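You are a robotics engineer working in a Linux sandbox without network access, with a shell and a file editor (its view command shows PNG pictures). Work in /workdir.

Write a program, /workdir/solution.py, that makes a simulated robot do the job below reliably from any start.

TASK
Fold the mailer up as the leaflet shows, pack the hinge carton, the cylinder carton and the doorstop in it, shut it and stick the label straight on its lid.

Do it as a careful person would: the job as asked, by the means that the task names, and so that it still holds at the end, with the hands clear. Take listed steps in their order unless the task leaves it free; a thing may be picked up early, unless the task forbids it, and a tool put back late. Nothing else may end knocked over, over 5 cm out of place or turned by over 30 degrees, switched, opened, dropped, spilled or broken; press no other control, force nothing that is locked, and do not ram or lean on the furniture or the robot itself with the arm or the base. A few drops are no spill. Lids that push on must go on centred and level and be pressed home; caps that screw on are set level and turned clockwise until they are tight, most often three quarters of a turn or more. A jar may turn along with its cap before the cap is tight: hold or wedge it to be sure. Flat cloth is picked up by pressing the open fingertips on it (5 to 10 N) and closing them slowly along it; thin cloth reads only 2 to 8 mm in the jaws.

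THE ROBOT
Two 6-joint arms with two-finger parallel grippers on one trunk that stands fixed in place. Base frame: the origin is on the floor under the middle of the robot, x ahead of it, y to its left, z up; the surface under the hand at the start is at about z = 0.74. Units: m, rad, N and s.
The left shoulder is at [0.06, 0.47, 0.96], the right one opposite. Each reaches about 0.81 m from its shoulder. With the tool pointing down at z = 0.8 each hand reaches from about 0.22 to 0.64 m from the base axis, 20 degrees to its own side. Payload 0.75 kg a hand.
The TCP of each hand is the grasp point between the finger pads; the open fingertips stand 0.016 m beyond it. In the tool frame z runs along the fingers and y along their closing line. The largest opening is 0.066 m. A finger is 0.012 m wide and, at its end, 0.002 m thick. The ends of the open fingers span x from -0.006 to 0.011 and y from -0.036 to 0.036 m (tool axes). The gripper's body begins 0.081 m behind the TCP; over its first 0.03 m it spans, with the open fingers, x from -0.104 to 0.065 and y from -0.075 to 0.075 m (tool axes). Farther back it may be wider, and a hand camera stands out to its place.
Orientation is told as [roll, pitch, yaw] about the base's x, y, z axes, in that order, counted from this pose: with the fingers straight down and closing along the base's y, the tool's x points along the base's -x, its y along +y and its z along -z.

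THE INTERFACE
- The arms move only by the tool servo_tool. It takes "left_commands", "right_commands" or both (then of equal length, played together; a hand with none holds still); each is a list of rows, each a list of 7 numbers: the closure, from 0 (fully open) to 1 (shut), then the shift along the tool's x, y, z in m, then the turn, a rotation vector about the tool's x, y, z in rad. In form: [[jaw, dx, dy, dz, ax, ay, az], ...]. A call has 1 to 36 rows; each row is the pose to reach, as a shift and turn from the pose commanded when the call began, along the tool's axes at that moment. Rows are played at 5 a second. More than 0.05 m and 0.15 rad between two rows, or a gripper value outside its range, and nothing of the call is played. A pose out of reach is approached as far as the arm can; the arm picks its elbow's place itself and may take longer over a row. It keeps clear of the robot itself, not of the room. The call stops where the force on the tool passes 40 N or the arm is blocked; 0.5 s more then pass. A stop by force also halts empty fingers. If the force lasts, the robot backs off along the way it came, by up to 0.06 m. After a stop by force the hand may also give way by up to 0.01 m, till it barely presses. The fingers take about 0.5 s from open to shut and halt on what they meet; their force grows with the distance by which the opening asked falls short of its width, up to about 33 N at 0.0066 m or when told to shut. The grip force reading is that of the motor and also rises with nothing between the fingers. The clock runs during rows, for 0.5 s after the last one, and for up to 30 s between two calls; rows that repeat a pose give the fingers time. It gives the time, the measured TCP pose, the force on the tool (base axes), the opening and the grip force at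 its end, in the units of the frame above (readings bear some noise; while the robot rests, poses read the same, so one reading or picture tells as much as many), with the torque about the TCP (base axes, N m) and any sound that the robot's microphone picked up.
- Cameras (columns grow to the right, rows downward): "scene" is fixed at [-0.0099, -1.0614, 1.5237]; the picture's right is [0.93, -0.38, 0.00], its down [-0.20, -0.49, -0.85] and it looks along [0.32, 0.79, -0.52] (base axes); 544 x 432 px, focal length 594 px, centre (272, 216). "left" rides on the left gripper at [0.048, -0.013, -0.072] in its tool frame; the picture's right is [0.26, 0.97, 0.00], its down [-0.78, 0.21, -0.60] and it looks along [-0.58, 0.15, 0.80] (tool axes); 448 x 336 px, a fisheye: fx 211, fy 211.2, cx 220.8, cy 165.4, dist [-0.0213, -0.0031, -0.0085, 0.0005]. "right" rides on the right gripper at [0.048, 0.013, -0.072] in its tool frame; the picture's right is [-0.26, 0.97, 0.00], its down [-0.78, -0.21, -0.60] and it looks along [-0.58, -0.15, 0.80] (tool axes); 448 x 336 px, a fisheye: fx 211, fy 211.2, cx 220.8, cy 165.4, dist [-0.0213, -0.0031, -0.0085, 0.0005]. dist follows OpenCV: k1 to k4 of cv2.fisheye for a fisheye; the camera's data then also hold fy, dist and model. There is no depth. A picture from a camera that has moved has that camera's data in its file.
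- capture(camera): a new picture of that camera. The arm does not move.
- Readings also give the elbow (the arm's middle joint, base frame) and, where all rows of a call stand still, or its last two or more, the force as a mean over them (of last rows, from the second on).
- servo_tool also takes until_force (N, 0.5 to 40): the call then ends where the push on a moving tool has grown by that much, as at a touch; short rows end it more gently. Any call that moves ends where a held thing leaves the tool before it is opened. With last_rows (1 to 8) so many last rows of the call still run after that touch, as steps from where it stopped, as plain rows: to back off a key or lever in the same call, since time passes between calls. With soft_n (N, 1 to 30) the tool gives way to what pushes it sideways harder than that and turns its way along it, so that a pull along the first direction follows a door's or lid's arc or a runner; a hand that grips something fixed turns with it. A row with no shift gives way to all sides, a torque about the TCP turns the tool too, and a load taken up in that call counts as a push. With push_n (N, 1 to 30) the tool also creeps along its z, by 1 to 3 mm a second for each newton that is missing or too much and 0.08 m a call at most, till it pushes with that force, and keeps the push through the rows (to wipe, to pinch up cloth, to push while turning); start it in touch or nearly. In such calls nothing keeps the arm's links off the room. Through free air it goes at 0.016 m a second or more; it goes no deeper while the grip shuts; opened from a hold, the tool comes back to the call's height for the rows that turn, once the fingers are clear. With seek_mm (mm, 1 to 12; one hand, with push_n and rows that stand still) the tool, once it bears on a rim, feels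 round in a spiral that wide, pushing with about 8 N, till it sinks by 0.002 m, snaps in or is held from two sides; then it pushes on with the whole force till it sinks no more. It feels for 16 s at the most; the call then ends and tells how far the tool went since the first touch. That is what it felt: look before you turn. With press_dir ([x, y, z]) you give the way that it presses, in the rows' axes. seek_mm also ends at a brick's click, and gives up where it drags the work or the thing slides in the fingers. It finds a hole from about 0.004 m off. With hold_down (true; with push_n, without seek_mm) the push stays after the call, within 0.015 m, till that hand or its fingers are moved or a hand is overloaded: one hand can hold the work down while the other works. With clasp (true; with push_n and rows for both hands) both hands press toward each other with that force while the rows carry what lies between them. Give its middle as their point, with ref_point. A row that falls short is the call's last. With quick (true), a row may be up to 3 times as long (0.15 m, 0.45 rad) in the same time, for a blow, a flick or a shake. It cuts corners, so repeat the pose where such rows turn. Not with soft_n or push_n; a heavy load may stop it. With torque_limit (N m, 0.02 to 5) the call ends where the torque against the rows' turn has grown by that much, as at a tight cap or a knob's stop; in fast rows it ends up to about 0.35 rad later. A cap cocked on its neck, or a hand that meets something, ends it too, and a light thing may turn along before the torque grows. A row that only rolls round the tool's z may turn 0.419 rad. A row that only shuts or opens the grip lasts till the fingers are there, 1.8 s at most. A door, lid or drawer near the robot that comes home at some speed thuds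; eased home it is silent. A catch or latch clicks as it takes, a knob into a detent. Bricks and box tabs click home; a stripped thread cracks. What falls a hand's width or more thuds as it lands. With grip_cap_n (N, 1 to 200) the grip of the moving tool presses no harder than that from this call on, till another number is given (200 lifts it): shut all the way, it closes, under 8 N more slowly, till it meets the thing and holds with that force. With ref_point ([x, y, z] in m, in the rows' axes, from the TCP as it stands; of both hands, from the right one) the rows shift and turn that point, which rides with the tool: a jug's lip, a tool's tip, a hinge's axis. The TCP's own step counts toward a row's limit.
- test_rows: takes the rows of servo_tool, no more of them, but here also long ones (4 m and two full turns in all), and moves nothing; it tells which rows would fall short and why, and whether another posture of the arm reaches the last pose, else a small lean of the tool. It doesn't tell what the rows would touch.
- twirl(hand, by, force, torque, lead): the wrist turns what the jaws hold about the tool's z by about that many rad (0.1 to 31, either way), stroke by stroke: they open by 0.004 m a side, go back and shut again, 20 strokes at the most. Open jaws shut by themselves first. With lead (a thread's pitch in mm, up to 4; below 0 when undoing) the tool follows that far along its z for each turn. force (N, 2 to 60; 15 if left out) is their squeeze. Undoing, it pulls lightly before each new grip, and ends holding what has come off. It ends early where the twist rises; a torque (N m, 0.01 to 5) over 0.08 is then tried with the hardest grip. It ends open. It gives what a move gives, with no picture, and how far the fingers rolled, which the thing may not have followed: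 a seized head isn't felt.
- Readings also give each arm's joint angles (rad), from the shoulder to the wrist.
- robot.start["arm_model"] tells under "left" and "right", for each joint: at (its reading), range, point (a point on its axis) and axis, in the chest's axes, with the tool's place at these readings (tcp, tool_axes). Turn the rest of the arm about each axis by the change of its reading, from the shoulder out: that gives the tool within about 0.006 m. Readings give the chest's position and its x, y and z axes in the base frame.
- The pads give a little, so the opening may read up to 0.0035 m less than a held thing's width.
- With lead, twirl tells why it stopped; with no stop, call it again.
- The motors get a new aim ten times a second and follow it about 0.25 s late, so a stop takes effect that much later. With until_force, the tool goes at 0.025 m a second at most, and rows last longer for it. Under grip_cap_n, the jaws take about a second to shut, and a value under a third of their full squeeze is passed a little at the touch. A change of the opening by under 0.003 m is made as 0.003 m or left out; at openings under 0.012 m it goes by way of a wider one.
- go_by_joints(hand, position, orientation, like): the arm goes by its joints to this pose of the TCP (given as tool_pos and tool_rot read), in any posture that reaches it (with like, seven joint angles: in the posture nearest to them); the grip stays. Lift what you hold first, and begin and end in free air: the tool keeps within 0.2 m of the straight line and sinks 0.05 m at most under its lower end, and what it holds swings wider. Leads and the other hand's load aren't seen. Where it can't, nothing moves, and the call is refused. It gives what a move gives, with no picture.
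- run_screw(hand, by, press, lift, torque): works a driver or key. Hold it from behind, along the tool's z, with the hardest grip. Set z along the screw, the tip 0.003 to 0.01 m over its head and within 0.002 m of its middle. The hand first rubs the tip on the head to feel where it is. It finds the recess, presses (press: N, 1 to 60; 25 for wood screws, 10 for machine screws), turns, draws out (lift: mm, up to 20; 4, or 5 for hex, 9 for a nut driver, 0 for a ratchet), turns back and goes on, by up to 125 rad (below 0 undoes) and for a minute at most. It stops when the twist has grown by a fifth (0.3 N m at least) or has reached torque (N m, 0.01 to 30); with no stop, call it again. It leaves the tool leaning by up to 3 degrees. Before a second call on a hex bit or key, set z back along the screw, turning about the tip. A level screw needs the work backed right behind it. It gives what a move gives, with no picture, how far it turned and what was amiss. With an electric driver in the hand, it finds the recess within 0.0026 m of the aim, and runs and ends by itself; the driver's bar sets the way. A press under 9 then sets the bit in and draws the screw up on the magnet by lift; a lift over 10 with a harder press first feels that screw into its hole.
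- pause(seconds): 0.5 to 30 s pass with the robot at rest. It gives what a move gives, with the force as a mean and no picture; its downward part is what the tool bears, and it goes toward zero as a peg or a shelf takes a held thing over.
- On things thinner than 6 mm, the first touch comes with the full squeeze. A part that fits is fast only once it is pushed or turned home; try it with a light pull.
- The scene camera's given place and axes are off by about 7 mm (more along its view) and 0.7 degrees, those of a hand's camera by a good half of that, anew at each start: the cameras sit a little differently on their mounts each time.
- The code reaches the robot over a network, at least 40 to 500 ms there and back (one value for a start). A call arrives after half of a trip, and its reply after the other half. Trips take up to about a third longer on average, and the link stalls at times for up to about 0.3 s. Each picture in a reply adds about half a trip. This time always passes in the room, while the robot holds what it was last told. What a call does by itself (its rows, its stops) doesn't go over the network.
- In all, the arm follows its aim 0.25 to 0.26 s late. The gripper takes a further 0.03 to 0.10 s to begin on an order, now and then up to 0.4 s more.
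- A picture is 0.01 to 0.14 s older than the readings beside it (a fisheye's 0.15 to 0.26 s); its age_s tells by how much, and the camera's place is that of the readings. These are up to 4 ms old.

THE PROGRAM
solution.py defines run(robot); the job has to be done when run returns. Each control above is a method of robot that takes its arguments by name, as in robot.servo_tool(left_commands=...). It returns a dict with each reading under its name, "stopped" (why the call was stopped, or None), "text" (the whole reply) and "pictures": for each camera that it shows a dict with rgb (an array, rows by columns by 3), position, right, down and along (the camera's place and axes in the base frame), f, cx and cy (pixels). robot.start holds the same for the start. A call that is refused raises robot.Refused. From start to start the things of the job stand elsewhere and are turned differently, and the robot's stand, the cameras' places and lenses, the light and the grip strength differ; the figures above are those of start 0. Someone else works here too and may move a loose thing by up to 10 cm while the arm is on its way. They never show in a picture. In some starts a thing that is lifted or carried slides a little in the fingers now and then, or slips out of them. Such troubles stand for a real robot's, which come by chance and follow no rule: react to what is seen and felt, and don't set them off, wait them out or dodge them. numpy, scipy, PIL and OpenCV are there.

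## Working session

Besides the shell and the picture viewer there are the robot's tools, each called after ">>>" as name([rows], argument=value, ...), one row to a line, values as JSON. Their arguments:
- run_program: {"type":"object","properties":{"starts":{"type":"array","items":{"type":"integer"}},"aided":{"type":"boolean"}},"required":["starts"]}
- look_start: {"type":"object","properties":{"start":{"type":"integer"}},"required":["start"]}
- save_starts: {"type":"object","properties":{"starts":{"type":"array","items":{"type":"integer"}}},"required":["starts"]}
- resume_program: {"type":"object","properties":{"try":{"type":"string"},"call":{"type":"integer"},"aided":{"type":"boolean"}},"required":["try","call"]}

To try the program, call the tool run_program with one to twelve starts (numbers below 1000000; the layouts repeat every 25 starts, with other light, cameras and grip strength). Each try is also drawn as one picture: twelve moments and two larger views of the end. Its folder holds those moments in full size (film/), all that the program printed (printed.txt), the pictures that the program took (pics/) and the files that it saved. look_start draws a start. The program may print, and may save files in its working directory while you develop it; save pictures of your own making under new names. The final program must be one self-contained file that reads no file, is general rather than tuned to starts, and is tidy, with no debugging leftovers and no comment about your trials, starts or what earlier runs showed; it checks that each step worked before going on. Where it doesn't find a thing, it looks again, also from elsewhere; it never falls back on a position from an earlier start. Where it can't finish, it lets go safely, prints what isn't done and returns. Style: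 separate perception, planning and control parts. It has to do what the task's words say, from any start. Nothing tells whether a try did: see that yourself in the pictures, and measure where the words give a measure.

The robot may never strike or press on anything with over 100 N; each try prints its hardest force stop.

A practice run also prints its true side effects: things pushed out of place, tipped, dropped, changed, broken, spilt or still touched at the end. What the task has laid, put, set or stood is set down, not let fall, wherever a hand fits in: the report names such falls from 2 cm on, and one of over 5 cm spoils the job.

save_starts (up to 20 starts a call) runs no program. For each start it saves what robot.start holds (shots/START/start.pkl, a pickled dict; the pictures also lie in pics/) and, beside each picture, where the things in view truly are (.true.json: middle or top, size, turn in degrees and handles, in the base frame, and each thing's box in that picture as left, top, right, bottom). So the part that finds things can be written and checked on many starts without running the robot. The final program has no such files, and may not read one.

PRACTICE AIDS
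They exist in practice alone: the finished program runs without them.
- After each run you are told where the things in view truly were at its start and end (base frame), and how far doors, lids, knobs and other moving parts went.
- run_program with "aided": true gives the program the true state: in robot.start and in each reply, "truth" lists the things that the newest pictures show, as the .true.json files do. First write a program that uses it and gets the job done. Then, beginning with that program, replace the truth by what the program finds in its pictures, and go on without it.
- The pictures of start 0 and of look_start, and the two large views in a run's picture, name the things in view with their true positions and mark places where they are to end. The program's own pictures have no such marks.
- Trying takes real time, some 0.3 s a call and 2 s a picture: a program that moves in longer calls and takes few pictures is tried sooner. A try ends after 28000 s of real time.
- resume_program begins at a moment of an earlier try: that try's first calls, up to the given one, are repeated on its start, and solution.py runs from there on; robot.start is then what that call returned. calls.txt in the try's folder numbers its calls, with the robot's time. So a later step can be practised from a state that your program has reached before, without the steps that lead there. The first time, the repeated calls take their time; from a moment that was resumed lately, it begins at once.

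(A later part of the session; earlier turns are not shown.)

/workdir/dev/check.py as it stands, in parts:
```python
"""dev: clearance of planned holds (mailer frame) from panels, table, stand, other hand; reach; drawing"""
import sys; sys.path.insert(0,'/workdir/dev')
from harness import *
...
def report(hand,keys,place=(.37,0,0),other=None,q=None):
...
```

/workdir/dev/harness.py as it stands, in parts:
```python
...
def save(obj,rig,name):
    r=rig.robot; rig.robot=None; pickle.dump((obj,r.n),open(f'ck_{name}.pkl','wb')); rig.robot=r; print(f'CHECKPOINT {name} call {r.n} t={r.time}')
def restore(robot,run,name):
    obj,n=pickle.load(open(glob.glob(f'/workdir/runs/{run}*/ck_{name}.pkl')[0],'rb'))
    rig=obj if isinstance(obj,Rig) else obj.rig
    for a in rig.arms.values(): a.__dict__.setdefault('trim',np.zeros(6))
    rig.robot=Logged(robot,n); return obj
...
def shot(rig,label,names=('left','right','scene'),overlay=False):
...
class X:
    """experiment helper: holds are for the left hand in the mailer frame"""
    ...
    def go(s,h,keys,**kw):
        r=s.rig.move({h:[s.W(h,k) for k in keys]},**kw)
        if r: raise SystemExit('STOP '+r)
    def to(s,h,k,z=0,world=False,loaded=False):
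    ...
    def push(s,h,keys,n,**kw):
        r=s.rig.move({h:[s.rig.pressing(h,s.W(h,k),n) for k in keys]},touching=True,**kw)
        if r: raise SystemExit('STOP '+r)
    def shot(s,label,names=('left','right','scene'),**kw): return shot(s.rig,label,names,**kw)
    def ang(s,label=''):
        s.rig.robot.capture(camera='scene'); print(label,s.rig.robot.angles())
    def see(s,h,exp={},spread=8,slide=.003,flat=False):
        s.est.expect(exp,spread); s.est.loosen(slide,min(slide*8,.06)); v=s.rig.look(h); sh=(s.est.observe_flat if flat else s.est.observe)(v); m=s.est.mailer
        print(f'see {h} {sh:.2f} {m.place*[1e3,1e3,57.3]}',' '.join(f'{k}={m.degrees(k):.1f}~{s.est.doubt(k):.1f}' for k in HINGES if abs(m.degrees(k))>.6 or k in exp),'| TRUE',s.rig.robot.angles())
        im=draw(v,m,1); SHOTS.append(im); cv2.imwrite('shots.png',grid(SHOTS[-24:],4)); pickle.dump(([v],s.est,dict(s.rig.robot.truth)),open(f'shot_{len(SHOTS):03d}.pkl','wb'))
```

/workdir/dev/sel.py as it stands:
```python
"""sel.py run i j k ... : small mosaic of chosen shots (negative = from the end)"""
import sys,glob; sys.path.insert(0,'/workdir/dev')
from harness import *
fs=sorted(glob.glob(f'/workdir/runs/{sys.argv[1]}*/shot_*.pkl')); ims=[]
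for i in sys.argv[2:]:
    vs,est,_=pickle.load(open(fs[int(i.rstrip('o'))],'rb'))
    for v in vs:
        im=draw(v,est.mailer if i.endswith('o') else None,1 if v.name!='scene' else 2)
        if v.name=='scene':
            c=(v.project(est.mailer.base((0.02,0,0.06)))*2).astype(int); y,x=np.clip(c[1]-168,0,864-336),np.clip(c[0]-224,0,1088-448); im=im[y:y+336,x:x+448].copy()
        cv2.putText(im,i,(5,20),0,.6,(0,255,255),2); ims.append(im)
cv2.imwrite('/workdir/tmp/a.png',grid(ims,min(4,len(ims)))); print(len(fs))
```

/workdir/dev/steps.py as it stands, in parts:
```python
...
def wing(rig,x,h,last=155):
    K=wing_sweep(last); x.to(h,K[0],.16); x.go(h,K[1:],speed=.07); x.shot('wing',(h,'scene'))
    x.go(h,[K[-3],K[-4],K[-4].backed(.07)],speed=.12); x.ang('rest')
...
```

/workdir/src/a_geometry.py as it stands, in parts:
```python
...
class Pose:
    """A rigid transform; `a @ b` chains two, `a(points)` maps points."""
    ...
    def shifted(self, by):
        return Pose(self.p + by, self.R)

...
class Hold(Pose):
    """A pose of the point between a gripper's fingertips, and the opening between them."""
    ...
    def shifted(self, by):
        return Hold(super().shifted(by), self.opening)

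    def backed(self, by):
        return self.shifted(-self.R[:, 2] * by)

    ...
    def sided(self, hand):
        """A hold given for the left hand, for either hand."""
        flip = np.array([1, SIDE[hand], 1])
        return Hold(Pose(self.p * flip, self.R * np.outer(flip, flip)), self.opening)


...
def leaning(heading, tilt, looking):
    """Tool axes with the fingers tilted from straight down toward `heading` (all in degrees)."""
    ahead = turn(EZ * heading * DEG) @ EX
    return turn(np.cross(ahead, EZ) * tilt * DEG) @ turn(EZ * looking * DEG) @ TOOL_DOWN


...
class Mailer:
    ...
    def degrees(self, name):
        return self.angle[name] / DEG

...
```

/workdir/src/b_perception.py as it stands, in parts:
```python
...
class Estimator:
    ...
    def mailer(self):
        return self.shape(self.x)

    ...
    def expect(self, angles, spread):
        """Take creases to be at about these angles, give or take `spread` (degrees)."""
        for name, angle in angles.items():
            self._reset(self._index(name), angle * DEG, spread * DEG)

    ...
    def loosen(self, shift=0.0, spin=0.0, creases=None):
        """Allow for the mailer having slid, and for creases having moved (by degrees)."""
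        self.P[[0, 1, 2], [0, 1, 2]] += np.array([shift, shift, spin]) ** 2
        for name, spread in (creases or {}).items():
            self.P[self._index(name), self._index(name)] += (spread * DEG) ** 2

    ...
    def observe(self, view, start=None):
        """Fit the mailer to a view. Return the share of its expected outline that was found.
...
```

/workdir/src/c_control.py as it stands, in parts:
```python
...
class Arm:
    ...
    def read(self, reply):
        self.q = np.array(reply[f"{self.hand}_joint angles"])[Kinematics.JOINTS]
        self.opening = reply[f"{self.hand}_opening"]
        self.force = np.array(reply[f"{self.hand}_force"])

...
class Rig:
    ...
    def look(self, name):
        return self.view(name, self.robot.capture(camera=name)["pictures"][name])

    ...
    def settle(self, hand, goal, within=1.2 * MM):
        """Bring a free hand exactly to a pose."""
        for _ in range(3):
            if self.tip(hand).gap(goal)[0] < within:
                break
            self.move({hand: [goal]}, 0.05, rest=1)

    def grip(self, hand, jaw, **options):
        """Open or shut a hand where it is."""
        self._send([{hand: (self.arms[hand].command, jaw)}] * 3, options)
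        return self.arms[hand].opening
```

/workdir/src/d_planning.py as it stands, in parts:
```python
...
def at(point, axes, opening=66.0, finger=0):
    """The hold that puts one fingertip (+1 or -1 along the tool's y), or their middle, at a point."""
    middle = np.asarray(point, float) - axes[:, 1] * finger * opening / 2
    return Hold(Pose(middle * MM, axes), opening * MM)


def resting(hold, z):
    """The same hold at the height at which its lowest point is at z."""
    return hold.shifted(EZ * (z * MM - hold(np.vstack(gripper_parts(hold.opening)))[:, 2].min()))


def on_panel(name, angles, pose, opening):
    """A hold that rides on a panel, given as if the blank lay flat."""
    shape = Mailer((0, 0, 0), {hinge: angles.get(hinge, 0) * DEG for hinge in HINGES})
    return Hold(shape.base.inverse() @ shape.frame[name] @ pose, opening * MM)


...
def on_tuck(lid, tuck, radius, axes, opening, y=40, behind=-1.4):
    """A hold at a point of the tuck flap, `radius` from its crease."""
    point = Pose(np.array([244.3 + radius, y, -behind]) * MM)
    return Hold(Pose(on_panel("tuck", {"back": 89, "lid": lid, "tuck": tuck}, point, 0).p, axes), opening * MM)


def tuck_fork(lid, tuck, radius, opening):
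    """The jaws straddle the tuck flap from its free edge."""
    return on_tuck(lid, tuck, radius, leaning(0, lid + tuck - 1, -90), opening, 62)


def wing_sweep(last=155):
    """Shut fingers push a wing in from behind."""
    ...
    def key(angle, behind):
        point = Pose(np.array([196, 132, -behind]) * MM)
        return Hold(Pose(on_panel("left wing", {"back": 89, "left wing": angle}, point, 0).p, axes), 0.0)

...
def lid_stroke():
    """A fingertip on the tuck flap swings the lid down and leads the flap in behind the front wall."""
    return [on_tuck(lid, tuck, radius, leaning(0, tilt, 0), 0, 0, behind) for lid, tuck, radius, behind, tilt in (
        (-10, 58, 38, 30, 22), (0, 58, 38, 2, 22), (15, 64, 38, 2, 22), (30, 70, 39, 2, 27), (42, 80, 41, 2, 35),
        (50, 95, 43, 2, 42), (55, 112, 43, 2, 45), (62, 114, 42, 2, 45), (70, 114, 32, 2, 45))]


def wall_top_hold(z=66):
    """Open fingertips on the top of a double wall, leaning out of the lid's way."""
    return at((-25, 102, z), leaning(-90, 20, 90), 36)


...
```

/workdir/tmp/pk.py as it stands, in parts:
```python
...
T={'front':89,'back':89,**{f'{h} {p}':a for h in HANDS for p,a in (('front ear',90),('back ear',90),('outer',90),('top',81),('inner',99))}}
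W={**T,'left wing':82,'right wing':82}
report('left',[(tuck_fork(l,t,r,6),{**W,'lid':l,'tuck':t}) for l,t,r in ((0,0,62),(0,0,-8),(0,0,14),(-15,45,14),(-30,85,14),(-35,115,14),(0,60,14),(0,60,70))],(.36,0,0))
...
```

```bash
cd /workdir; python - <<'EOF'
import re
s=open('src/d_planning.py').read()
i=s.index('def wall_top_hold')
s=s[:i]+'''def wall_top_hold(z=64.6):
    """Fingertips on the top of a double wall, leaning out of the lid's way."""
    return resting(at((-42, 98, z), leaning(-90, 52, 90), 16), z)
'''
open('src/d_planning.py','w').write(s)
EOF
cat > tmp/t1.py <<'EOF'
import sys; sys.path.insert(0,'/workdir/dev')
from check import *
T={'front':89,'back':89}
for h in HANDS: T.update({f'{h} front ear':90,f'{h} back ear':90,f'{h} outer':90,f'{h} top':81,f'{h} inner':99})
W={'left wing':82,'right wing':82}
P=(.36,0,0)
print('walltop'); report('left',[(wall_top_hold(z),{**T,**W,'lid':l,'left wing':w}) for z,l,w in((100,0,82),(64.6,0,82),(64.6,30,85),(64.6,50,88),(64.6,70,88),(64.6,85,88))],P)
O=wall_top_hold().sided('right')
print('fork')
report('left',[(tuck_fork(l,t,14,6),{**T,**W,'lid':l,'tuck':t}) for l,t in ((0,0),(-8,22),(-15,45),(-22,65),(-30,85),(-33,100),(-35,118))],P,other=O)
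print('stroke')
A=[(0,58),(0,58),(15,64),(30,70),(42,80),(50,95),(55,112),(62,114),(70,114)]
report('left',[(k,{**T,'lid':l,'tuck':t,'left wing':88,'right wing':88}) for k,(l,t) in zip(lid_stroke(),A)],P,other=O)
print('wing')
report('left',[(k,{**T,'left wing':w}) for k,w in zip(wing_sweep(),[0,0,*np.linspace(10,155,7)])],P,other=tuck_fork(0,0,-8,0).sided('right'))
EOF
python tmp/t1.py | cut -c1-170
```

```text
walltop
[-42.   98.  128.2]    o16 z100/100 st 121 q3 2.19 q4 1.6 q5 0.67 q6 0.9 
[-42.   98.   92.8]    o16 z 65/ 65 st  67 q3 2.20 q4 1.7 q5 0.68 q6 0.7 
[-42.   98.   92.8]    o16 z 65/ 65 st  67 q3 2.20 q4 1.7 q5 0.68 q6 0.7  Lwing:f-+5
[-42.   98.   92.8]    o16 z 65/ 65 st  67 q3 2.20 q4 1.7 q5 0.68 q6 0.7  Lwing:f-+0 Lwing:f++7
[-42.   98.   92.8]    o16 z 65/ 65 st  67 q3 2.20 q4 1.7 q5 0.68 q6 0.7  lid:f-+3 lid:f++7 Lwing:f-+1 Lwing:f++7
[-42.   98.   92.8]    o16 z 65/ 65 st  67 q3 2.20 q4 1.7 q5 0.68 q6 0.7 
fork
[ 64.9  62.  198.2]    o 6 z198/276 st 999 q3 0.70 q4 0.0 q5 1.66 q6 -0.7 oth93 tuck:f++2 tuck:f-+2
[ 78.2  62.  196.4]    o 6 z195/261 st 999 q3 0.98 q4 -0.2 q5 1.38 q6 -0.7 oth78 tuck:f-+2 tuck:f++2
[ 88.8  62.  191.8]    o 6 z189/228 st 999 q3 1.23 q4 -0.5 q5 1.10 q6 -0.4 oth75 tuck:f++2 tuck:f-+2
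[100.   62.  185.1]    o 6 z182/197 st 999 q3 1.39 q4 -0.8 q5 0.95 q6 -0.2 oth75 tuck:f++2 tuck:f-+2
[112.9  62.  175.3]    o 6 z163/163 st 999 q3 1.49 q4 -1.1 q5 0.89 q6 0.1 oth66 tuck:f-+2 tuck:f++2
[116.7  62.  169.4]    o 6 z134/134 st 999 q3 1.57 q4 -1.5 q5 0.95 q6 0.5 oth53 tuck:f++2 tuck:f-+2
[119.   62.  163.3]    o 6 z100/100 st 167 q3 1.60 q4 -1.8 q5 1.14 q6 0.8 oth54 lid:f-+7 tuck:f-+2 tuck:f++2
stroke
[ 79.    0.  230.9]    o 0 z229/281 st 999 q3 0.51 q4 -0.3 q5 1.56 q6 1.0 oth71
[ 34.7   0.  207.7]    o 0 z206/258 st 999 q3 0.90 q4 -0.3 q5 1.38 q6 1.1 oth61 tuck:f+-1 tuck:f--1
[ -2.8   0.  191.9]    o 0 z190/242 st 999 q3 1.08 q4 -0.4 q5 1.30 q6 1.2 oth57 tuck:f--0 tuck:f+-0
[-34.4   0.  166.5]    o 0 z164/209 st 999 q3 1.27 q4 -0.5 q5 1.17 q6 1.4 oth49 tuck:f++0 tuck:f-+0
[-52.8   0.  136.7]    o 0 z134/166 st 999 q3 1.42 q4 -0.7 q5 1.08 q6 1.6 oth41 tuck:f++2 tuck:f-+2
[-55.7   0.  110.3]    o 0 z107/128 st 111 q3 1.48 q4 -0.9 q5 1.04 q6 1.8 oth33 tuck:f++1 tuck:f-+1
[-47.9   0.   94. ]    o 0 z 90/107 st  26 q3 1.50 q4 -0.9 q5 1.02 q6 1.9 oth33 tuck:f++0 tuck:f-+0
[-49.   0.  81.]       o 0 z 77/ 94 st  17 q3 1.50 q4 -1.0 q5 1.01 q6 1.9 oth36 tuck:f--0 tuck:f+-0
[-50.8   0.   75.3]    o 0 z 72/ 88 st  15 q3 1.50 q4 -1.0 q5 1.00 q6 1.9 oth38 lid:f++8 lid:f-+8 tuck:f+-1 tuck:f--1
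wing
[ 82.7 172.1 164.1]    o 0 z146/146 st 999 q3 1.99 q4 1.4 q5 0.79 q6 -0.7 oth105
[ 91.2 132.  135.4]    o 0 z118/118 st 239 q3 1.91 q4 1.5 q5 0.72 q6 -0.7 oth82 Lwing:f-+7
[ 72.1 134.1 135.7]    o 0 z118/118 st 220 q3 1.98 q4 1.5 q5 0.71 q6 -0.8 oth82 Lwing:f--0 Lwing:f++3
[ 51.4 131.9 136.1]    o 0 z118/118 st 199 q3 2.06 q4 1.6 q5 0.69 q6 -0.8 oth79 Lwing:f-+3 Lwing:f++5
[ 34.4 120.4 136.4]    o 0 z119/119 st 182 q3 2.10 q4 1.6 q5 0.65 q6 -0.8 oth72 Lwing:f-+3 Lwing:f++3
[ 24.9 102.6 136.6]    o 0 z119/119 st 173 q3 2.09 q4 1.7 q5 0.62 q6 -0.8 oth60 Lwing:f-+2 Lwing:f++3
[ 24.3  84.7 136.6]    o 0 z119/119 st 172 q3 2.05 q4 1.7 q5 0.59 q6 -0.8 oth48 Lwing:f-+1 Lwing:f++2
[ 30.7  69.2 136.5]    o 0 z119/119 st 179 q3 1.99 q4 1.7 q5 0.57 q6 -0.8 oth39 Lwing:f--0 Lwing:f++1
[ 43.   57.6 136.2]    o 0 z118/118 st 191 q3 1.92 q4 1.6 q5 0.56 q6 -0.7 oth32 lid:f-+3 lid:f++4 tuck:f-+4 tuck:b-+7 Lwing:f--1 Lwing:f+-1
```

```bash
cd /workdir; sed -i 's/    return resting(at((-42, 98, z), leaning(-90, 52, 90), 16), z)/    return at((-42, 98, z + 4), leaning(-90, 52, 90), 16)/' src/d_planning.py
cat >> dev/steps.py <<'EOF'
def pinch_top(rig,x,h):
    k=tuck_fork(0,0,20,50); x.to(h,k.shifted(EY*.065)); x.go(h,[k,tuck_fork(0,0,-8,50)]); rig.settle(h,x.W(h,tuck_fork(0,0,-8,50))); print('pinch',rig.grip(h,SHUT,grip_cap_n=200))
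def unpinch_top(rig,x,h):
    x.go(h,[tuck_fork(0,0,-8,40),tuck_fork(0,0,20,40),tuck_fork(0,0,20,40).shifted(EY*.1)],speed=.2)
EOF
cat > solution.py <<'EOF'
import sys; sys.path.insert(0,'/workdir/dev')
from steps import *
def run(robot):
    rig=restore(robot,'051','packed'); x=X(rig); see=lambda *a,**k:(x.est.expect(a[1],8),x.est.loosen(.004,.02),x.est.observe(rig.look(a[0])),print(x.est.mailer.place*[1e3,1e3,57.3],x.est.mailer.degrees('lid')))
    x.to(L,at((-20,160,170),leaning(0,10,180))); see(R,{'lid':0})
    pinch_top(rig,x,R); x.ang('pinched')
    K=wing_sweep(155); x.to(L,K[0]); x.go(L,K[1:4],speed=.07); x.shot('w30',(L,'scene'))
    for k in K[4:]: x.go(L,[k],speed=.07); x.ang('w')
    x.go(L,[K[-3],K[-4],K[-4].backed(.07)],speed=.12); x.shot('rest',(L,'scene')); x.est.expect({'left wing':80},5)
    unpinch_top(rig,x,R); x.ang('free')
    pinch_top(rig,x,L); wing(rig,x,R); x.est.expect({'right wing':80},5); save(rig,rig,'wings')
    x.to(R,wall_top_hold(90)); x.go(R,[wall_top_hold(70)]); x.push(R,[wall_top_hold()],9,speed=.03); x.shot('held',(R,'scene'))
    x.go(L,[tuck_fork(0,0,-8,12),tuck_fork(0,0,14,12),tuck_fork(0,0,14,5)])
    x.go(L,[tuck_fork(l,t,14,5) for l,t in ((-8,22),(-15,45),(-22,65),(-30,85),(-33,100),(-35,122))],speed=.06,spin=.4); x.shot('tuck',(L,'scene'))
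    x.go(L,[tuck_fork(l,t,14,6) for l,t in ((-25,90),(-10,70),(10,60))],speed=.06,spin=.4); x.go(L,[tuck_fork(10,60,14,30),tuck_fork(10,60,75,30)]); x.shot('free',(L,R,'scene')); save(rig,rig,'tucked')
    x.est.expect({'tuck':58},5)
    K=lid_stroke(); x.to(L,K[0])
    for k in K[1:]: x.go(L,[k],speed=.06); x.ang('lid')
    x.shot('in',(L,R,'scene'))
EOF
```

```text
(no output)
```

>>> resume_program(try="051_start21", call=369, aided=true)

```text
start 21: the program crashed; ended at 536 s after 11 calls; force stops 0; side effects: order cylinder was dropped, not set down; picture: runs/052_start21/film.png
truly, at the start (base frame, m): mailer middle [0.353, -0.014, 0.741], turned -85.0 degrees; hinge carton middle [0.369, 0.321, 0.749], turned 62.0 degrees; mailer inside top [0.357, -0.014, 0.743], turned -85.0 degrees; cylinder carton middle [0.471, 0.327, 0.75], turned -37.0 degrees; doorstop middle [0.607, 0.208, 0.75], turned -28.0 degrees; label middle [0.446, -0.392, 0.815], turned -84.0 degrees; mailer right outer wall middle [0.365, -0.149, 0.741], turned to 0.0 degrees (shut 90.0, open 0.0); mailer right front ear middle [0.272, -0.149, 0.741], turned to -0.0 degrees (shut 90.0, open 0.0); mailer right wall top middle [0.368, -0.184, 0.741], turned to 0.0 degrees (shut 90.0, open 0.0); mailer front wall middle [0.26, -0.023, 0.741], turned to 0.0 degrees (shut 90.0, open 0.0); mailer right back ear middle [0.455, -0.133, 0.741], turned to 0.0 degrees (shut 90.0, open 0.0); mailer right inner wall middle [0.371, -0.218, 0.741], turned to 0.0 degrees (shut 90.0, open 0.0); mailer back wall middle [0.445, -0.006, 0.741], turned to -0.0 degrees (shut 90.0, open 0.0); mailer left outer wall middle [0.341, 0.12, 0.741], turned to 0.0 degrees (shut 90.0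, open 0.0); mailer left front ear middle [0.25, 0.104, 0.741], turned to -0.0 degrees (shut 90.0, open 0.0); mailer right lid wing middle [0.547, -0.113, 0.741], turned to 0.0 degrees (shut 90.0, open 0.0)
truly, at the end (base frame, m): mailer middle [0.425, 0.033, 0.741], turned -101.0 degrees; hinge carton middle [0.451, 0.074, 0.752], turned -11.0 degrees; mailer inside top [0.429, 0.032, 0.743], turned -101.0 degrees; cylinder carton middle [0.432, 0.245, 0.75], turned -148.0 degrees; doorstop middle [0.607, 0.208, 0.75], turned -28.0 degrees; label middle [0.446, -0.392, 0.815], turned -84.0 degrees; mailer right lid wing middle [0.46, -0.092, 0.865], turned to 0.6 degrees (shut 90.0, open 0.0); mailer tuck flap middle [0.484, 0.021, 0.952], turned to -8.2 degrees (shut 90.0, open 0.0); mailer lid middle [0.483, 0.021, 0.864], turned to 1.0 degrees (shut 90.0, open 0.0); mailer right wall top middle [0.406, -0.066, 0.805], turned to 80.8 degrees (shut 90.0, open 0.0); mailer right inner wall middle [0.406, -0.062, 0.775], turned to 98.5 degrees (shut 90.0, open 0.0); mailer right outer wall middle [0.405, -0.069, 0.773], turned to 89.6 degrees (shut 90.0, open 0.0); mailer back wall middle [0.485, 0.021, 0.773], turned to 90.7 degrees (shut 90.0, open 0.0); mailer front wall middle [0.364, 0.045, 0.773], turned to 89.4 degrees (shut 90.0, open 0.0); mailer left lid wing middle [0.506, 0.134, 0.865], turned to -1.3 degrees (shut 90.0, open 0.0); mailer left wall top middle [0.444, 0.131, 0.805], turned to 81.0 degrees (shut 90.0, open 0.0)
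truly, parts that move: mailer right outer wall turns from 90 (shut) to 0 (open) degrees: 0 at the start, 0 to 89.6 on the way, 89.6 at the end; mailer right front ear turns from 90 (shut) to 0 (open) degrees: -0 at the start, -0 to -0 on the way, -0 at the end; mailer right wall top turns from 90 (shut) to 0 (open) degrees: 0 at the start, 0 to 80.8 on the way, 80.8 at the end; mailer front wall turns from 90 (shut) to 0 (open) degrees: 0 at the start, 0 to 89.4 on the way, 89.4 at the end; mailer right back ear turns from 90 (shut) to 0 (open) degrees: 0 at the start, 0 to 89.5 on the way, 89.5 at the end; mailer right inner wall turns from 90 (shut) to 0 (open) degrees: 0 at the start, 0 to 98.5 on the way, 98.5 at the end; mailer back wall turns from 90 (shut) to 0 (open) degrees: -0 at the start, -0 to 90.7 on the way, 90.7 at the end; mailer left outer wall turns from 90 (shut) to 0 (open) degrees: 0 at the start, 0 to 89.6 on the way, 89.6 at the end
[363.2   8.6  -2.8] 0.0
pinch 0.0
pinched mailer [0.425, 0.033, 0.741] -11.0 t0 Ltop=81 Rtop=81 Lfront ear=90 Lwing=-1 Linner=98 Louter=90 Router=90 Rinner=98 front=89 tuck=-8 lid=1 back=91
  [380] left hand out of reach, approached as far as the arm can: row 5 (row 5: the arm would meet the robot's body; short by 0.017 m and 0.052 rad)
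STOP out of reach
```

```bash
cd /workdir; awk 'NR<4 || (NR>310 && NR<325) || (NR>362 && NR<376) || NR>455' runs/051_start21/calls.txt | cut -c1-120; wc -l runs/05[0-2]_start21/calls.txt runs/049_start21/calls.txt; head -c 700 runs/051_start21/printed.txt; grep CHECK runs/049_start21/printed.txt runs/050_start21/printed.txt
```

```text
1 2.3 s servo_tool
2 2.3 s capture
3 2.5 s capture
311 390.1 s servo_tool
312 391.3 s servo_tool
313 392.5 s servo_tool
314 394.6 s servo_tool
315 395.9 s servo_tool
316 396.0 s capture
317 396.1 s capture
318 404.4 s servo_tool
319 412.2 s servo_tool
320 415.2 s servo_tool
321 416.3 s servo_tool
322 416.4 s capture
323 417.8 s servo_tool
324 421.3 s servo_tool
363 512.7 s servo_tool
364 512.8 s capture
365 512.9 s capture
366 514.1 s servo_tool
367 515.1 s servo_tool
368 516.3 s servo_tool
369 516.3 s capture
370 518.3 s servo_tool
371 518.4 s capture
372 521.7 s servo_tool
373 523.2 s servo_tool
374 524.3 s servo_tool
375 530.4 s servo_tool
  343 runs/050_start21/calls.txt
  404 runs/051_start21/calls.txt
  380 runs/052_start21/calls.txt
  316 runs/049_start21/calls.txt
 1443 total
[363.2   8.6  -2.8] -2.183102356219115
over | mailer [0.359, 0.004, 0.741] -3.0 t0 front=89 lid=-1 Ltop=81 Linner=98 Lfront ear=90 Louter=90 back=89 Lback ear=90 Rtop=81 Router=90 Rinner=98 Lwing=-1 | l:[ 96.3 327.3  34.6] Fz4 o65.9 r:[   1.  -200.7  157.5] Fz-0 o65.7
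grip 0.0414 [-1.3 -0.  -2. ]
held | mailer [0.359, 0.004, 0.741] -3.0 t0 Rtop=81 Router=90 Rinner=98 lid=-1 Lwing=-1 back=89 front=89 Ltop=81 | l:[ 96.  327.5 121.5] Fz-6 o41.4 r:[   1.  -200.6  157.9] Fz-1 o65.7
down | mailer [0.359, 0.004, 0.741] -3.0 t0 Rinner=98 Router=90 front=89 Rback ear=90 Rtop=81 back=89 lid=-1 Linner=98 Lfront ear=90 | l:[  1.8 -41.5   7. ] Fz7 o41.4 r:[   1.1 -200.5  158.7] Fz0 o65.7
set | mailer [0.runs/049_start21/printed.txt:CHECKPOINT one call 316 t=395.9
```

View /workdir/runs/052_start21/film.png

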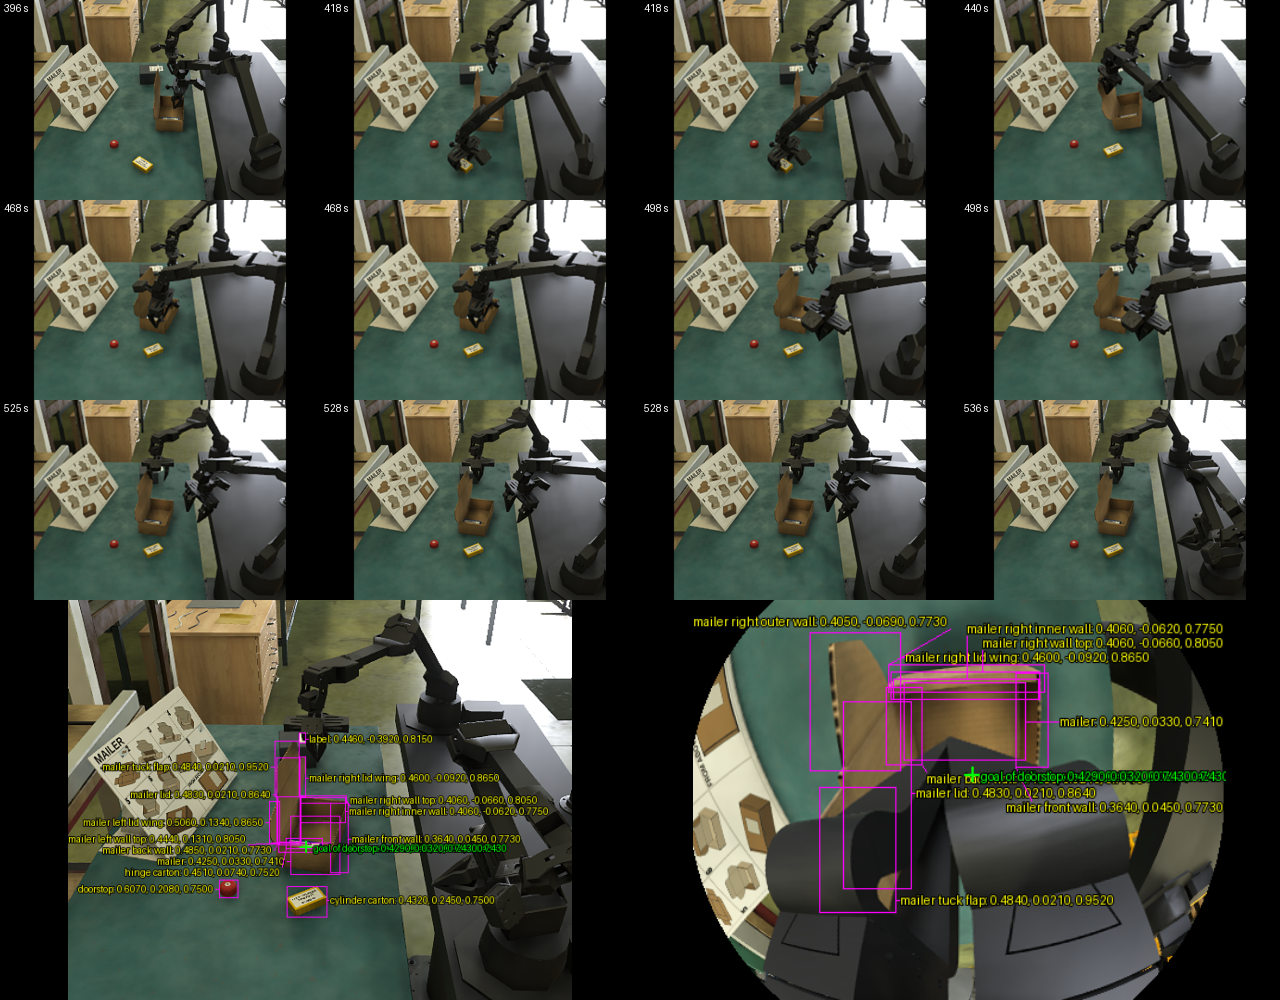

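```bash
cd /workdir; paste <(sed -n '316,369p' runs/051_start21/calls.txt | cut -d' ' -f1,2,4) <(sed -n '316,369p' runs/052_start21/calls.txt| cut -d' ' -f2,4-) | cut -c1-100 | awk 'NR%2==0'; ls runs/052_start21/pics | wc -l
```

```text
317 396.1 capture	396.1 capture
319 412.2 servo_tool	412.2 servo_tool
321 416.3 servo_tool	416.3 servo_tool
323 417.8 servo_tool	417.8 servo_tool
325 422.9 servo_tool	422.9 servo_tool
327 431.1 servo_tool	430.2 servo_tool
329 441.8 servo_tool	440.4 servo_tool
331 443.9 servo_tool	442.5 servo_tool
333 445.9 servo_tool	444.4 servo_tool
335 447.3 capture	445.9 capture
337 448.7 servo_tool	447.3 servo_tool
339 451.1 servo_tool	449.8 servo_tool
341 452.5 servo_tool	451.4 servo_tool
343 454.6 servo_tool	454.1 servo_tool
345 458.4 servo_tool	458.0 servo_tool
347 459.7 capture	459.3 capture
349 475.9 servo_tool	475.6 servo_tool
351 481.2 servo_tool	479.9 servo_tool
353 482.2 capture	480.9 capture
355 486.9 servo_tool	487.6 servo_tool
357 488.5 capture	489.2 capture
359 504.6 servo_tool	505.3 servo_tool
361 510.4 servo_tool	511.1 servo_tool
363 512.7 servo_tool	513.4 servo_tool
365 512.9 capture	513.5 capture
367 515.1 servo_tool	515.8 servo_tool
369 516.3 capture	517.0 capture
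6
```

```bash
cd /workdir; sed -i "s/restore(robot,'051','packed')/restore(robot,'049','one')/" solution.py
```

```text
(no output)
```

>>> resume_program(try="049_start21", call=316, aided=true)

```text
start 21: the program ran to its end; ended at 477 s after 74 calls; force stops 0; side effects: order box right roll is still touched; picture: runs/053_start21/film.png
truly, at the start (base frame, m): mailer middle [0.353, -0.014, 0.741], turned -85.0 degrees; hinge carton middle [0.369, 0.321, 0.749], turned 62.0 degrees; mailer inside top [0.357, -0.014, 0.743], turned -85.0 degrees; cylinder carton middle [0.471, 0.327, 0.75], turned -37.0 degrees; doorstop middle [0.607, 0.208, 0.75], turned -28.0 degrees; label middle [0.446, -0.392, 0.815], turned -84.0 degrees; mailer right outer wall middle [0.365, -0.149, 0.741], turned to 0.0 degrees (shut 90.0, open 0.0); mailer right front ear middle [0.272, -0.149, 0.741], turned to -0.0 degrees (shut 90.0, open 0.0); mailer right wall top middle [0.368, -0.184, 0.741], turned to 0.0 degrees (shut 90.0, open 0.0); mailer front wall middle [0.26, -0.023, 0.741], turned to 0.0 degrees (shut 90.0, open 0.0); mailer right back ear middle [0.455, -0.133, 0.741], turned to 0.0 degrees (shut 90.0, open 0.0); mailer right inner wall middle [0.371, -0.218, 0.741], turned to 0.0 degrees (shut 90.0, open 0.0); mailer back wall middle [0.445, -0.006, 0.741], turned to -0.0 degrees (shut 90.0, open 0.0); mailer left outer wall middle [0.341, 0.12, 0.741], turned to 0.0 degrees (shut 90.0, open 0.0); mailer left front ear middle [0.25, 0.104, 0.741], turned to -0.0 degrees (shut 90.0, open 0.0); mailer right lid wing middle [0.547, -0.113, 0.741], turned to 0.0 degrees (shut 90.0, open 0.0)
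truly, at the end (base frame, m): mailer middle [0.368, 0.003, 0.741], turned -94.0 degrees; hinge carton middle [0.37, 0.048, 0.752], turned -4.0 degrees; mailer inside top [0.372, 0.003, 0.743], turned -94.0 degrees; cylinder carton middle [0.471, 0.327, 0.75], turned -37.0 degrees; doorstop middle [0.607, 0.208, 0.75], turned -28.0 degrees; label middle [0.446, -0.392, 0.815], turned -84.0 degrees; mailer right wall top middle [0.361, -0.096, 0.805], turned to 80.8 degrees (shut 90.0, open 0.0); mailer front wall middle [0.307, 0.008, 0.773], turned to 89.4 degrees (shut 90.0, open 0.0); mailer right outer wall middle [0.361, -0.1, 0.773], turned to 90.4 degrees (shut 90.0, open 0.0); mailer right inner wall middle [0.361, -0.093, 0.774], turned to 98.4 degrees (shut 90.0, open 0.0); mailer right lid wing middle [0.398, -0.097, 0.865], turned to 75.5 degrees (shut 90.0, open 0.0); mailer left front ear middle [0.342, 0.105, 0.772], turned to 89.5 degrees (shut 90.0, open 0.0); mailer left wall top middle [0.376, 0.103, 0.805], turned to 81.0 degrees (shut 90.0, open 0.0); mailer left inner wall middle [0.376, 0.099, 0.775], turned to 98.3 degrees (shut 90.0, open 0.0); mailer lid middle [0.428, -0.001, 0.864], turned to -0.2 degrees (shut 90.0, open 0.0); mailer left outer wall middle [0.376, 0.106, 0.773], turned to 89.6 degrees (shut 90.0, open 0.0)
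truly, parts that move: mailer right outer wall turns from 90 (shut) to 0 (open) degrees: 0 at the start, 0 to 90.4 on the way, 90.4 at the end; mailer right front ear turns from 90 (shut) to 0 (open) degrees: -0 at the start, -0 to 90.1 on the way, 90.1 at the end; mailer right wall top turns from 90 (shut) to 0 (open) degrees: 0 at the start, 0 to 80.8 on the way, 80.8 at the end; mailer front wall turns from 90 (shut) to 0 (open) degrees: 0 at the start, 0 to 89.4 on the way, 89.4 at the end; mailer right back ear turns from 90 (shut) to 0 (open) degrees: 0 at the start, 0 to 90.3 on the way, 90 at the end; mailer right inner wall turns from 90 (shut) to 0 (open) degrees: 0 at the start, 0 to 98.5 on the way, 98.4 at the end; mailer back wall turns from 90 (shut) to 0 (open) degrees: -0 at the start, -0 to 91.2 on the way, 91.2 at the end; mailer left outer wall turns from 90 (shut) to 0 (open) degrees: 0 at the start, 0 to 89.6 on the way, 89.6 at the end
0 Linner=98 Louter=90 Lfront ear=90 back=89
rest | mailer [0.362, 0.0, 0.743] -4.0 t1 Lwing=74 Ltop=81 Rtop=81 back=89 Louter=90 Linner=98 Rinner=98 | l:[ 13.4 157.5 177.5] Fz-4 o0.0 r:[ 66.5 -63.8 175. ] Fz-0 o1.7
free mailer [0.362, 0.0, 0.741] -4.0 t0 Lwing=74 Ltop=81 Louter=90 Linner=98 Rtop=81 Lback ear=90 Lfront ear=90
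pinch 0.0021
wing | mailer [0.364, 0.001, 0.742] -3.0 t0 Rwing=150 Lwing=74 Rtop=81 Rinner=98 Router=90 back=89 Rfront ear=90 Ltop=81 | l:[ 68.5  64.2 178.3] Fz0 o2.1 r:[ 40.6 -58.  135.1] Fz2 o0.0
rest mailer [0.364, 0.001, 0.742] -3.0 t0 Lwing=74 Rwing=76 Rtop=81 Ltop=81 Router=90 Lback ear=90 Rinner=98 back=90
CHECKPOINT wings call 356 t=445.3
held | mailer [0.365, 0.002, 0.742] -3.0 t0 Rfront ear=90 Rtop=81 Router=90 Rinner=98 Lwing=74 Rwing=76 front=89 Ltop=81 | l:[ 68.2  63.6 178. ] Fz-0 o2.1 r:[-40.4 -95.3  72.3] Fz18 o16.1
tuck | mailer [0.368, 0.002, 0.741] -4.0 t0 Rtop=81 tuck=103 Router=90 Rinner=98 Lwing=74 lid=-18 Rback ear=90 front=89 Rwing=76 Ltop=81 | l:[119.5  59.1 174.8] Fz12 o4.2 r:[-39.7 -93.7  72.1] Fz14 o16.0
free | mailer [0.368, 0.003, 0.741] -4.0 t0 Rtop=81 Router=90 Rinner=98 Rwing=76 tuck=52 front=89 Lwing=74 Ltop=81 back=91 | l:[-25.4  61.7 205.7] Fz-4 o29.6 r:[-39.8 -93.7  72.1] Fz14 o16.0
CHECKPOINT tucked call 370 t=461.7
lid mailer [0.368, 0.003, 0.741] -4.0 t0 tuck=52 Rtop=81 Router=90 Rinner=98 Rwing=76 lid=5 front=89 Lwing=74 back=91 Ltop=81
lid mailer [0.368, 0.003, 0.741] -4.0 t0 tuck=63 Rtop=81 Router=90 Rinner=98 Rwing=76 lid=14 front=89 Lwing=74 back=91 Ltop=81
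lid mailer [0.368, 0.003, 0.741] -4.0 t0 Rtop=81 Router=90 Rinner=98 tuck=52 Rwing=76 front=89 Lwing=74 Ltop=81 back=91
lid mailer [0.368, 0.003, 0.741] -4.0 t0 Rtop=81 Router=90 Rinner=98 Rwing=76 tuck=52 front=89 Lwing=74 Ltop=81 Lfront ear=90
lid mailer [0.368, 0.003, 0.741] -4.0 t0 Rtop=81 Router=90 Rinner=98 front=89 Rwing=76 tuck=52 Ltop=81 Lfront ear=90 Lwing=74
lid mailer [0.368, 0.003, 0.741] -4.0 t0 Rtop=81 Router=90 Rinner=98 front=89 Rwing=76 Ltop=81 Lfront ear=90 Linner=98 tuck=52
lid mailer [0.368, 0.003, 0.741] -4.0 t0 Rtop=81 front=89 Router=90 Rinner=98 Rwing=76 Lfront ear=90 Ltop=81 Linner=98 Louter=90
lid mailer [0.368, 0.003, 0.741] -4.0 t0 Rtop=81 front=89 Router=90 Rinner=98 Rwing=76 Lfront ear=90 Ltop=81 Linner=98 Louter=90
in | mailer [0.368, 0.003, 0.741] -4.0 t0 Rtop=81 front=89 Router=90 Rinner=98 Rwing=76 Lfront ear=90 Ltop=81 Linner=98 Louter=90 | l:[-51.7   0.4  74.4] Fz4 o0.0 r:[-39.4 -93.4  71.7] Fz15 o16.0
```

```bash
cd /workdir; head -c 1500 runs/053_start21/printed.txt; python dev/sel.py 053 3 4 5 6
```

```text
[363.4   8.6  -2.7] -1.8857665750132975
pinch 0.0017
pinched mailer [0.358, 0.004, 0.742] -3.0 t0 front=89 Ltop=81 Linner=98 Lfront ear=90 Louter=90 back=89 Lback ear=90 Rtop=81 Lwing=-1 Router=90 Rinner=98 Rback ear=90
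w30 | mailer [0.354, 0.001, 0.742] 0.0 t1 Lwing=12 lid=-1 Ltop=81 Lback ear=90 Louter=90 Linner=98 Rtop=81 Lfront ear=90 | l:[ 52.9 133.4 133.7] Fz-4 o0.0 r:[ 63.2 -60.2 174.4] Fz0 o1.9
w mailer [0.354, -0.001, 0.743] 0.0 t1 Lwing=33 lid=-1 Ltop=81 Lback ear=90 Louter=90 Linner=98 Lfront ear=90 Rtop=81
w mailer [0.354, -0.001, 0.743] 0.0 t1 Lwing=63 lid=-1 Ltop=81 Lback ear=90 Louter=90 Linner=98 Lfront ear=90 Rtop=81
w mailer [0.357, -0.002, 0.743] -2.0 t1 Lwing=93 Ltop=81 lid=-1 Lback ear=90 Linner=98 Louter=90 Lfront ear=90 Rtop=81
w mailer [0.361, -0.002, 0.743] -3.0 t1 Lwing=122 Ltop=81 Lback ear=90 Linner=98 Louter=90 Lfront ear=90 Rtop=81
w mailer [0.362, -0.002, 0.743] -4.0 t1 Lwing=148 Ltop=81 Lback ear=90 Linner=98 Louter=90 Lfront ear=90 back=89
rest | mailer [0.362, 0.0, 0.743] -4.0 t1 Lwing=74 Ltop=81 Rtop=81 back=89 Louter=90 Linner=98 Rinner=98 | l:[ 13.4 157.5 177.5] Fz-4 o0.0 r:[ 66.5 -63.8 175. ] Fz-0 o1.7
free mailer [0.362, 0.0, 0.741] -4.0 t0 Lwing=74 Ltop=81 Louter=90 Linner=98 Rtop=81 Lback ear=90 Lfront ear=90
pinch 0.0021
wing | mailer [0.364, 0.001, 0.742] -3.0 t0 Rwing=150 Lwing=74 Rtop=81 Rinner=98 Router=90 back=89 Rfront ear=90 Ltop=81 | l:[ 68.5  64.2 178.3] Fz0 o2.1 r:[ 40.6 -58.  135.1] Fz2 o0.0
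rest mailer [0.364, 0.001, 0.7427
```

View /workdir/tmp/a.png

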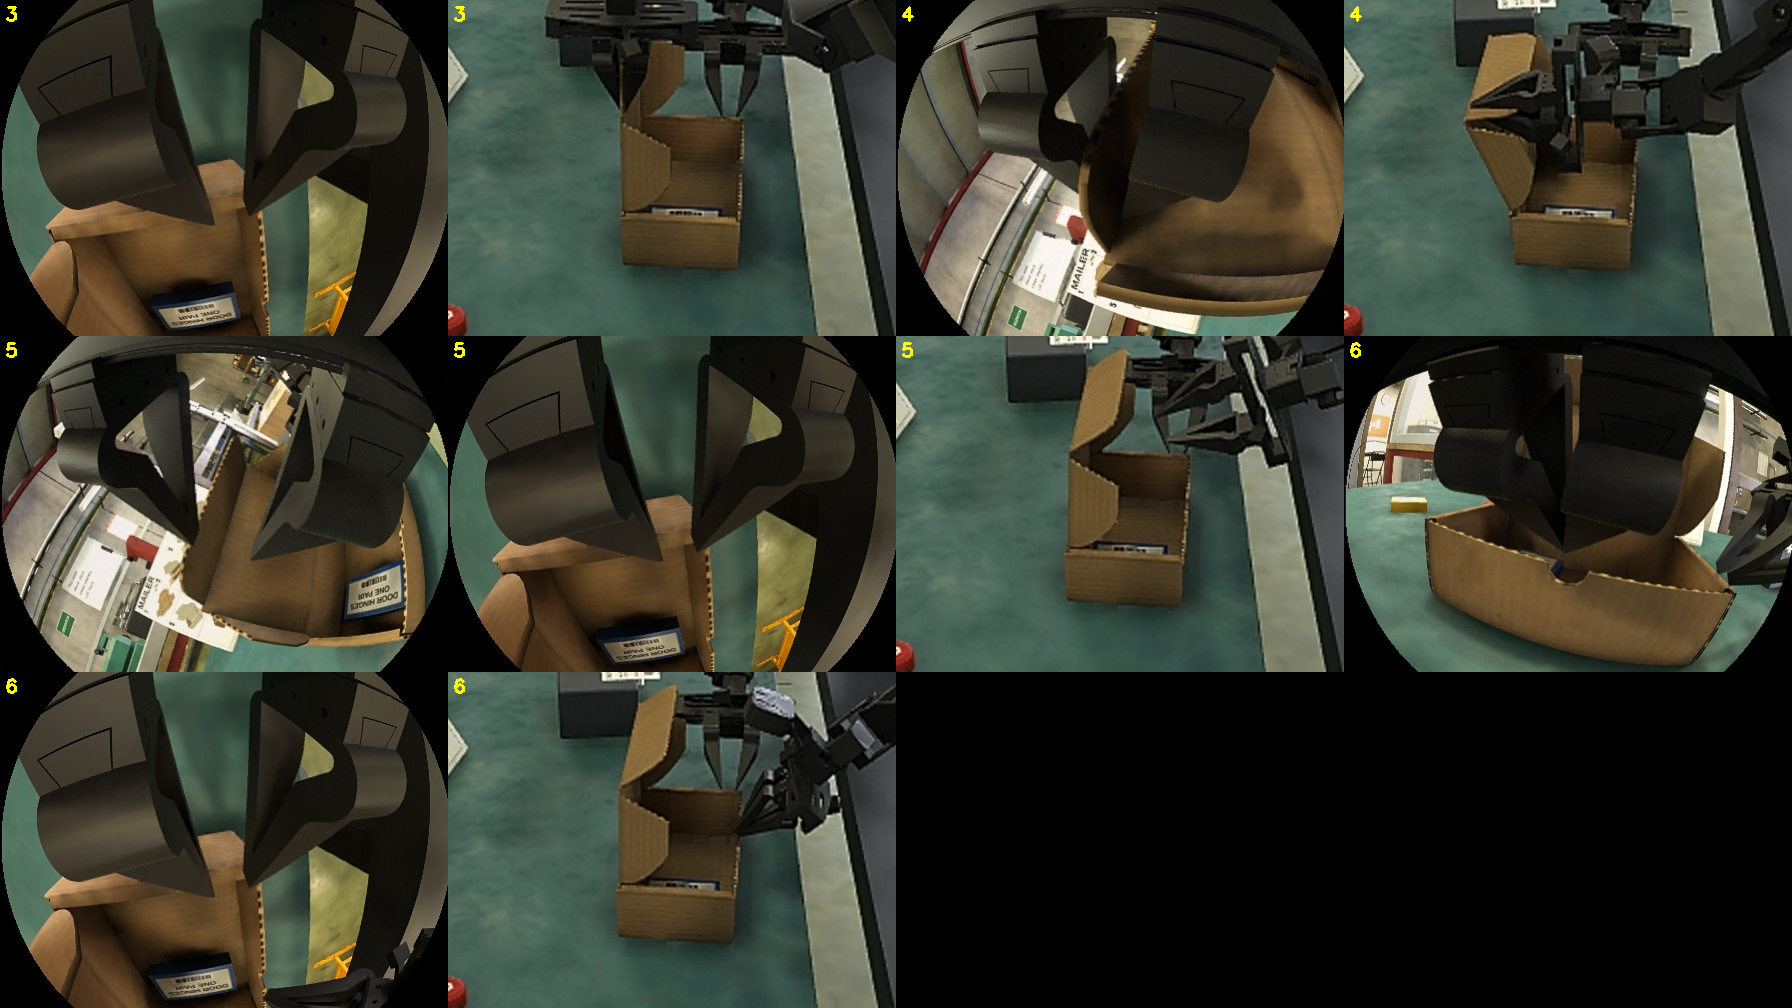

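```bash
cd /workdir; cat >> src/d_planning.py <<'EOF'


def on_lid(lid, radius, axes, behind=2, y=0, opening=0):
    """A hold at a point of the lid's outer face, `radius` from its crease."""
    point = Pose(np.array([124.7 + radius, y, -behind]) * MM)
    return Hold(Pose(on_panel("lid", {"back": 89, "lid": lid}, point, 0).p, axes), opening * MM)
EOF
cat > solution.py <<'EOF'
import sys; sys.path.insert(0,'/workdir/dev')
from steps import *
def run(robot):
    rig=restore(robot,'053','tucked'); x=X(rig)
    x.go(R,[wall_top_hold(90)])
    x.est.expect({'tuck':52,'left wing':75,'right wing':75,'lid':0},5); x.est.x[0]+=.006
    x.to(L,at((-60,110,200),leaning(-30,20,-30))); x.see(L,slide=.006); x.see(L,slide=.002)
    x.go(R,[wall_top_hold(70)]); x.push(R,[wall_top_hold()],6,speed=.03); x.shot('held',(R,)); save(rig,rig,'held')
    A=lambda t:leaning(0,t,0)
    K=[on_tuck(l,t,r,A(ti),0,0,b) for l,t,r,b,ti in ((-10,52,30,30,22),(0,52,30,2,22),(10,56,30,2,22),(17,58,30,2,22),(24,60,30,2,22),(31,62,30,2,25),(38,65,31,2,28),(45,70,32,2,33),(48,85,34,2,38),(52,100,36,2,42),(55,112,38,2,45),(62,114,38,2,45),(70,114,30,2,45))]
    x.to(L,K[0])
    for i,k in enumerate(K[1:]):
        x.go(L,[k],speed=.05); rig.robot.capture(camera='right')
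        if i in(3,6,9): x.shot('lid',(R,'scene'))
        else: x.ang('lid')
    x.shot('in',(L,R,'scene'))
EOF
```

```text
(no output)
```

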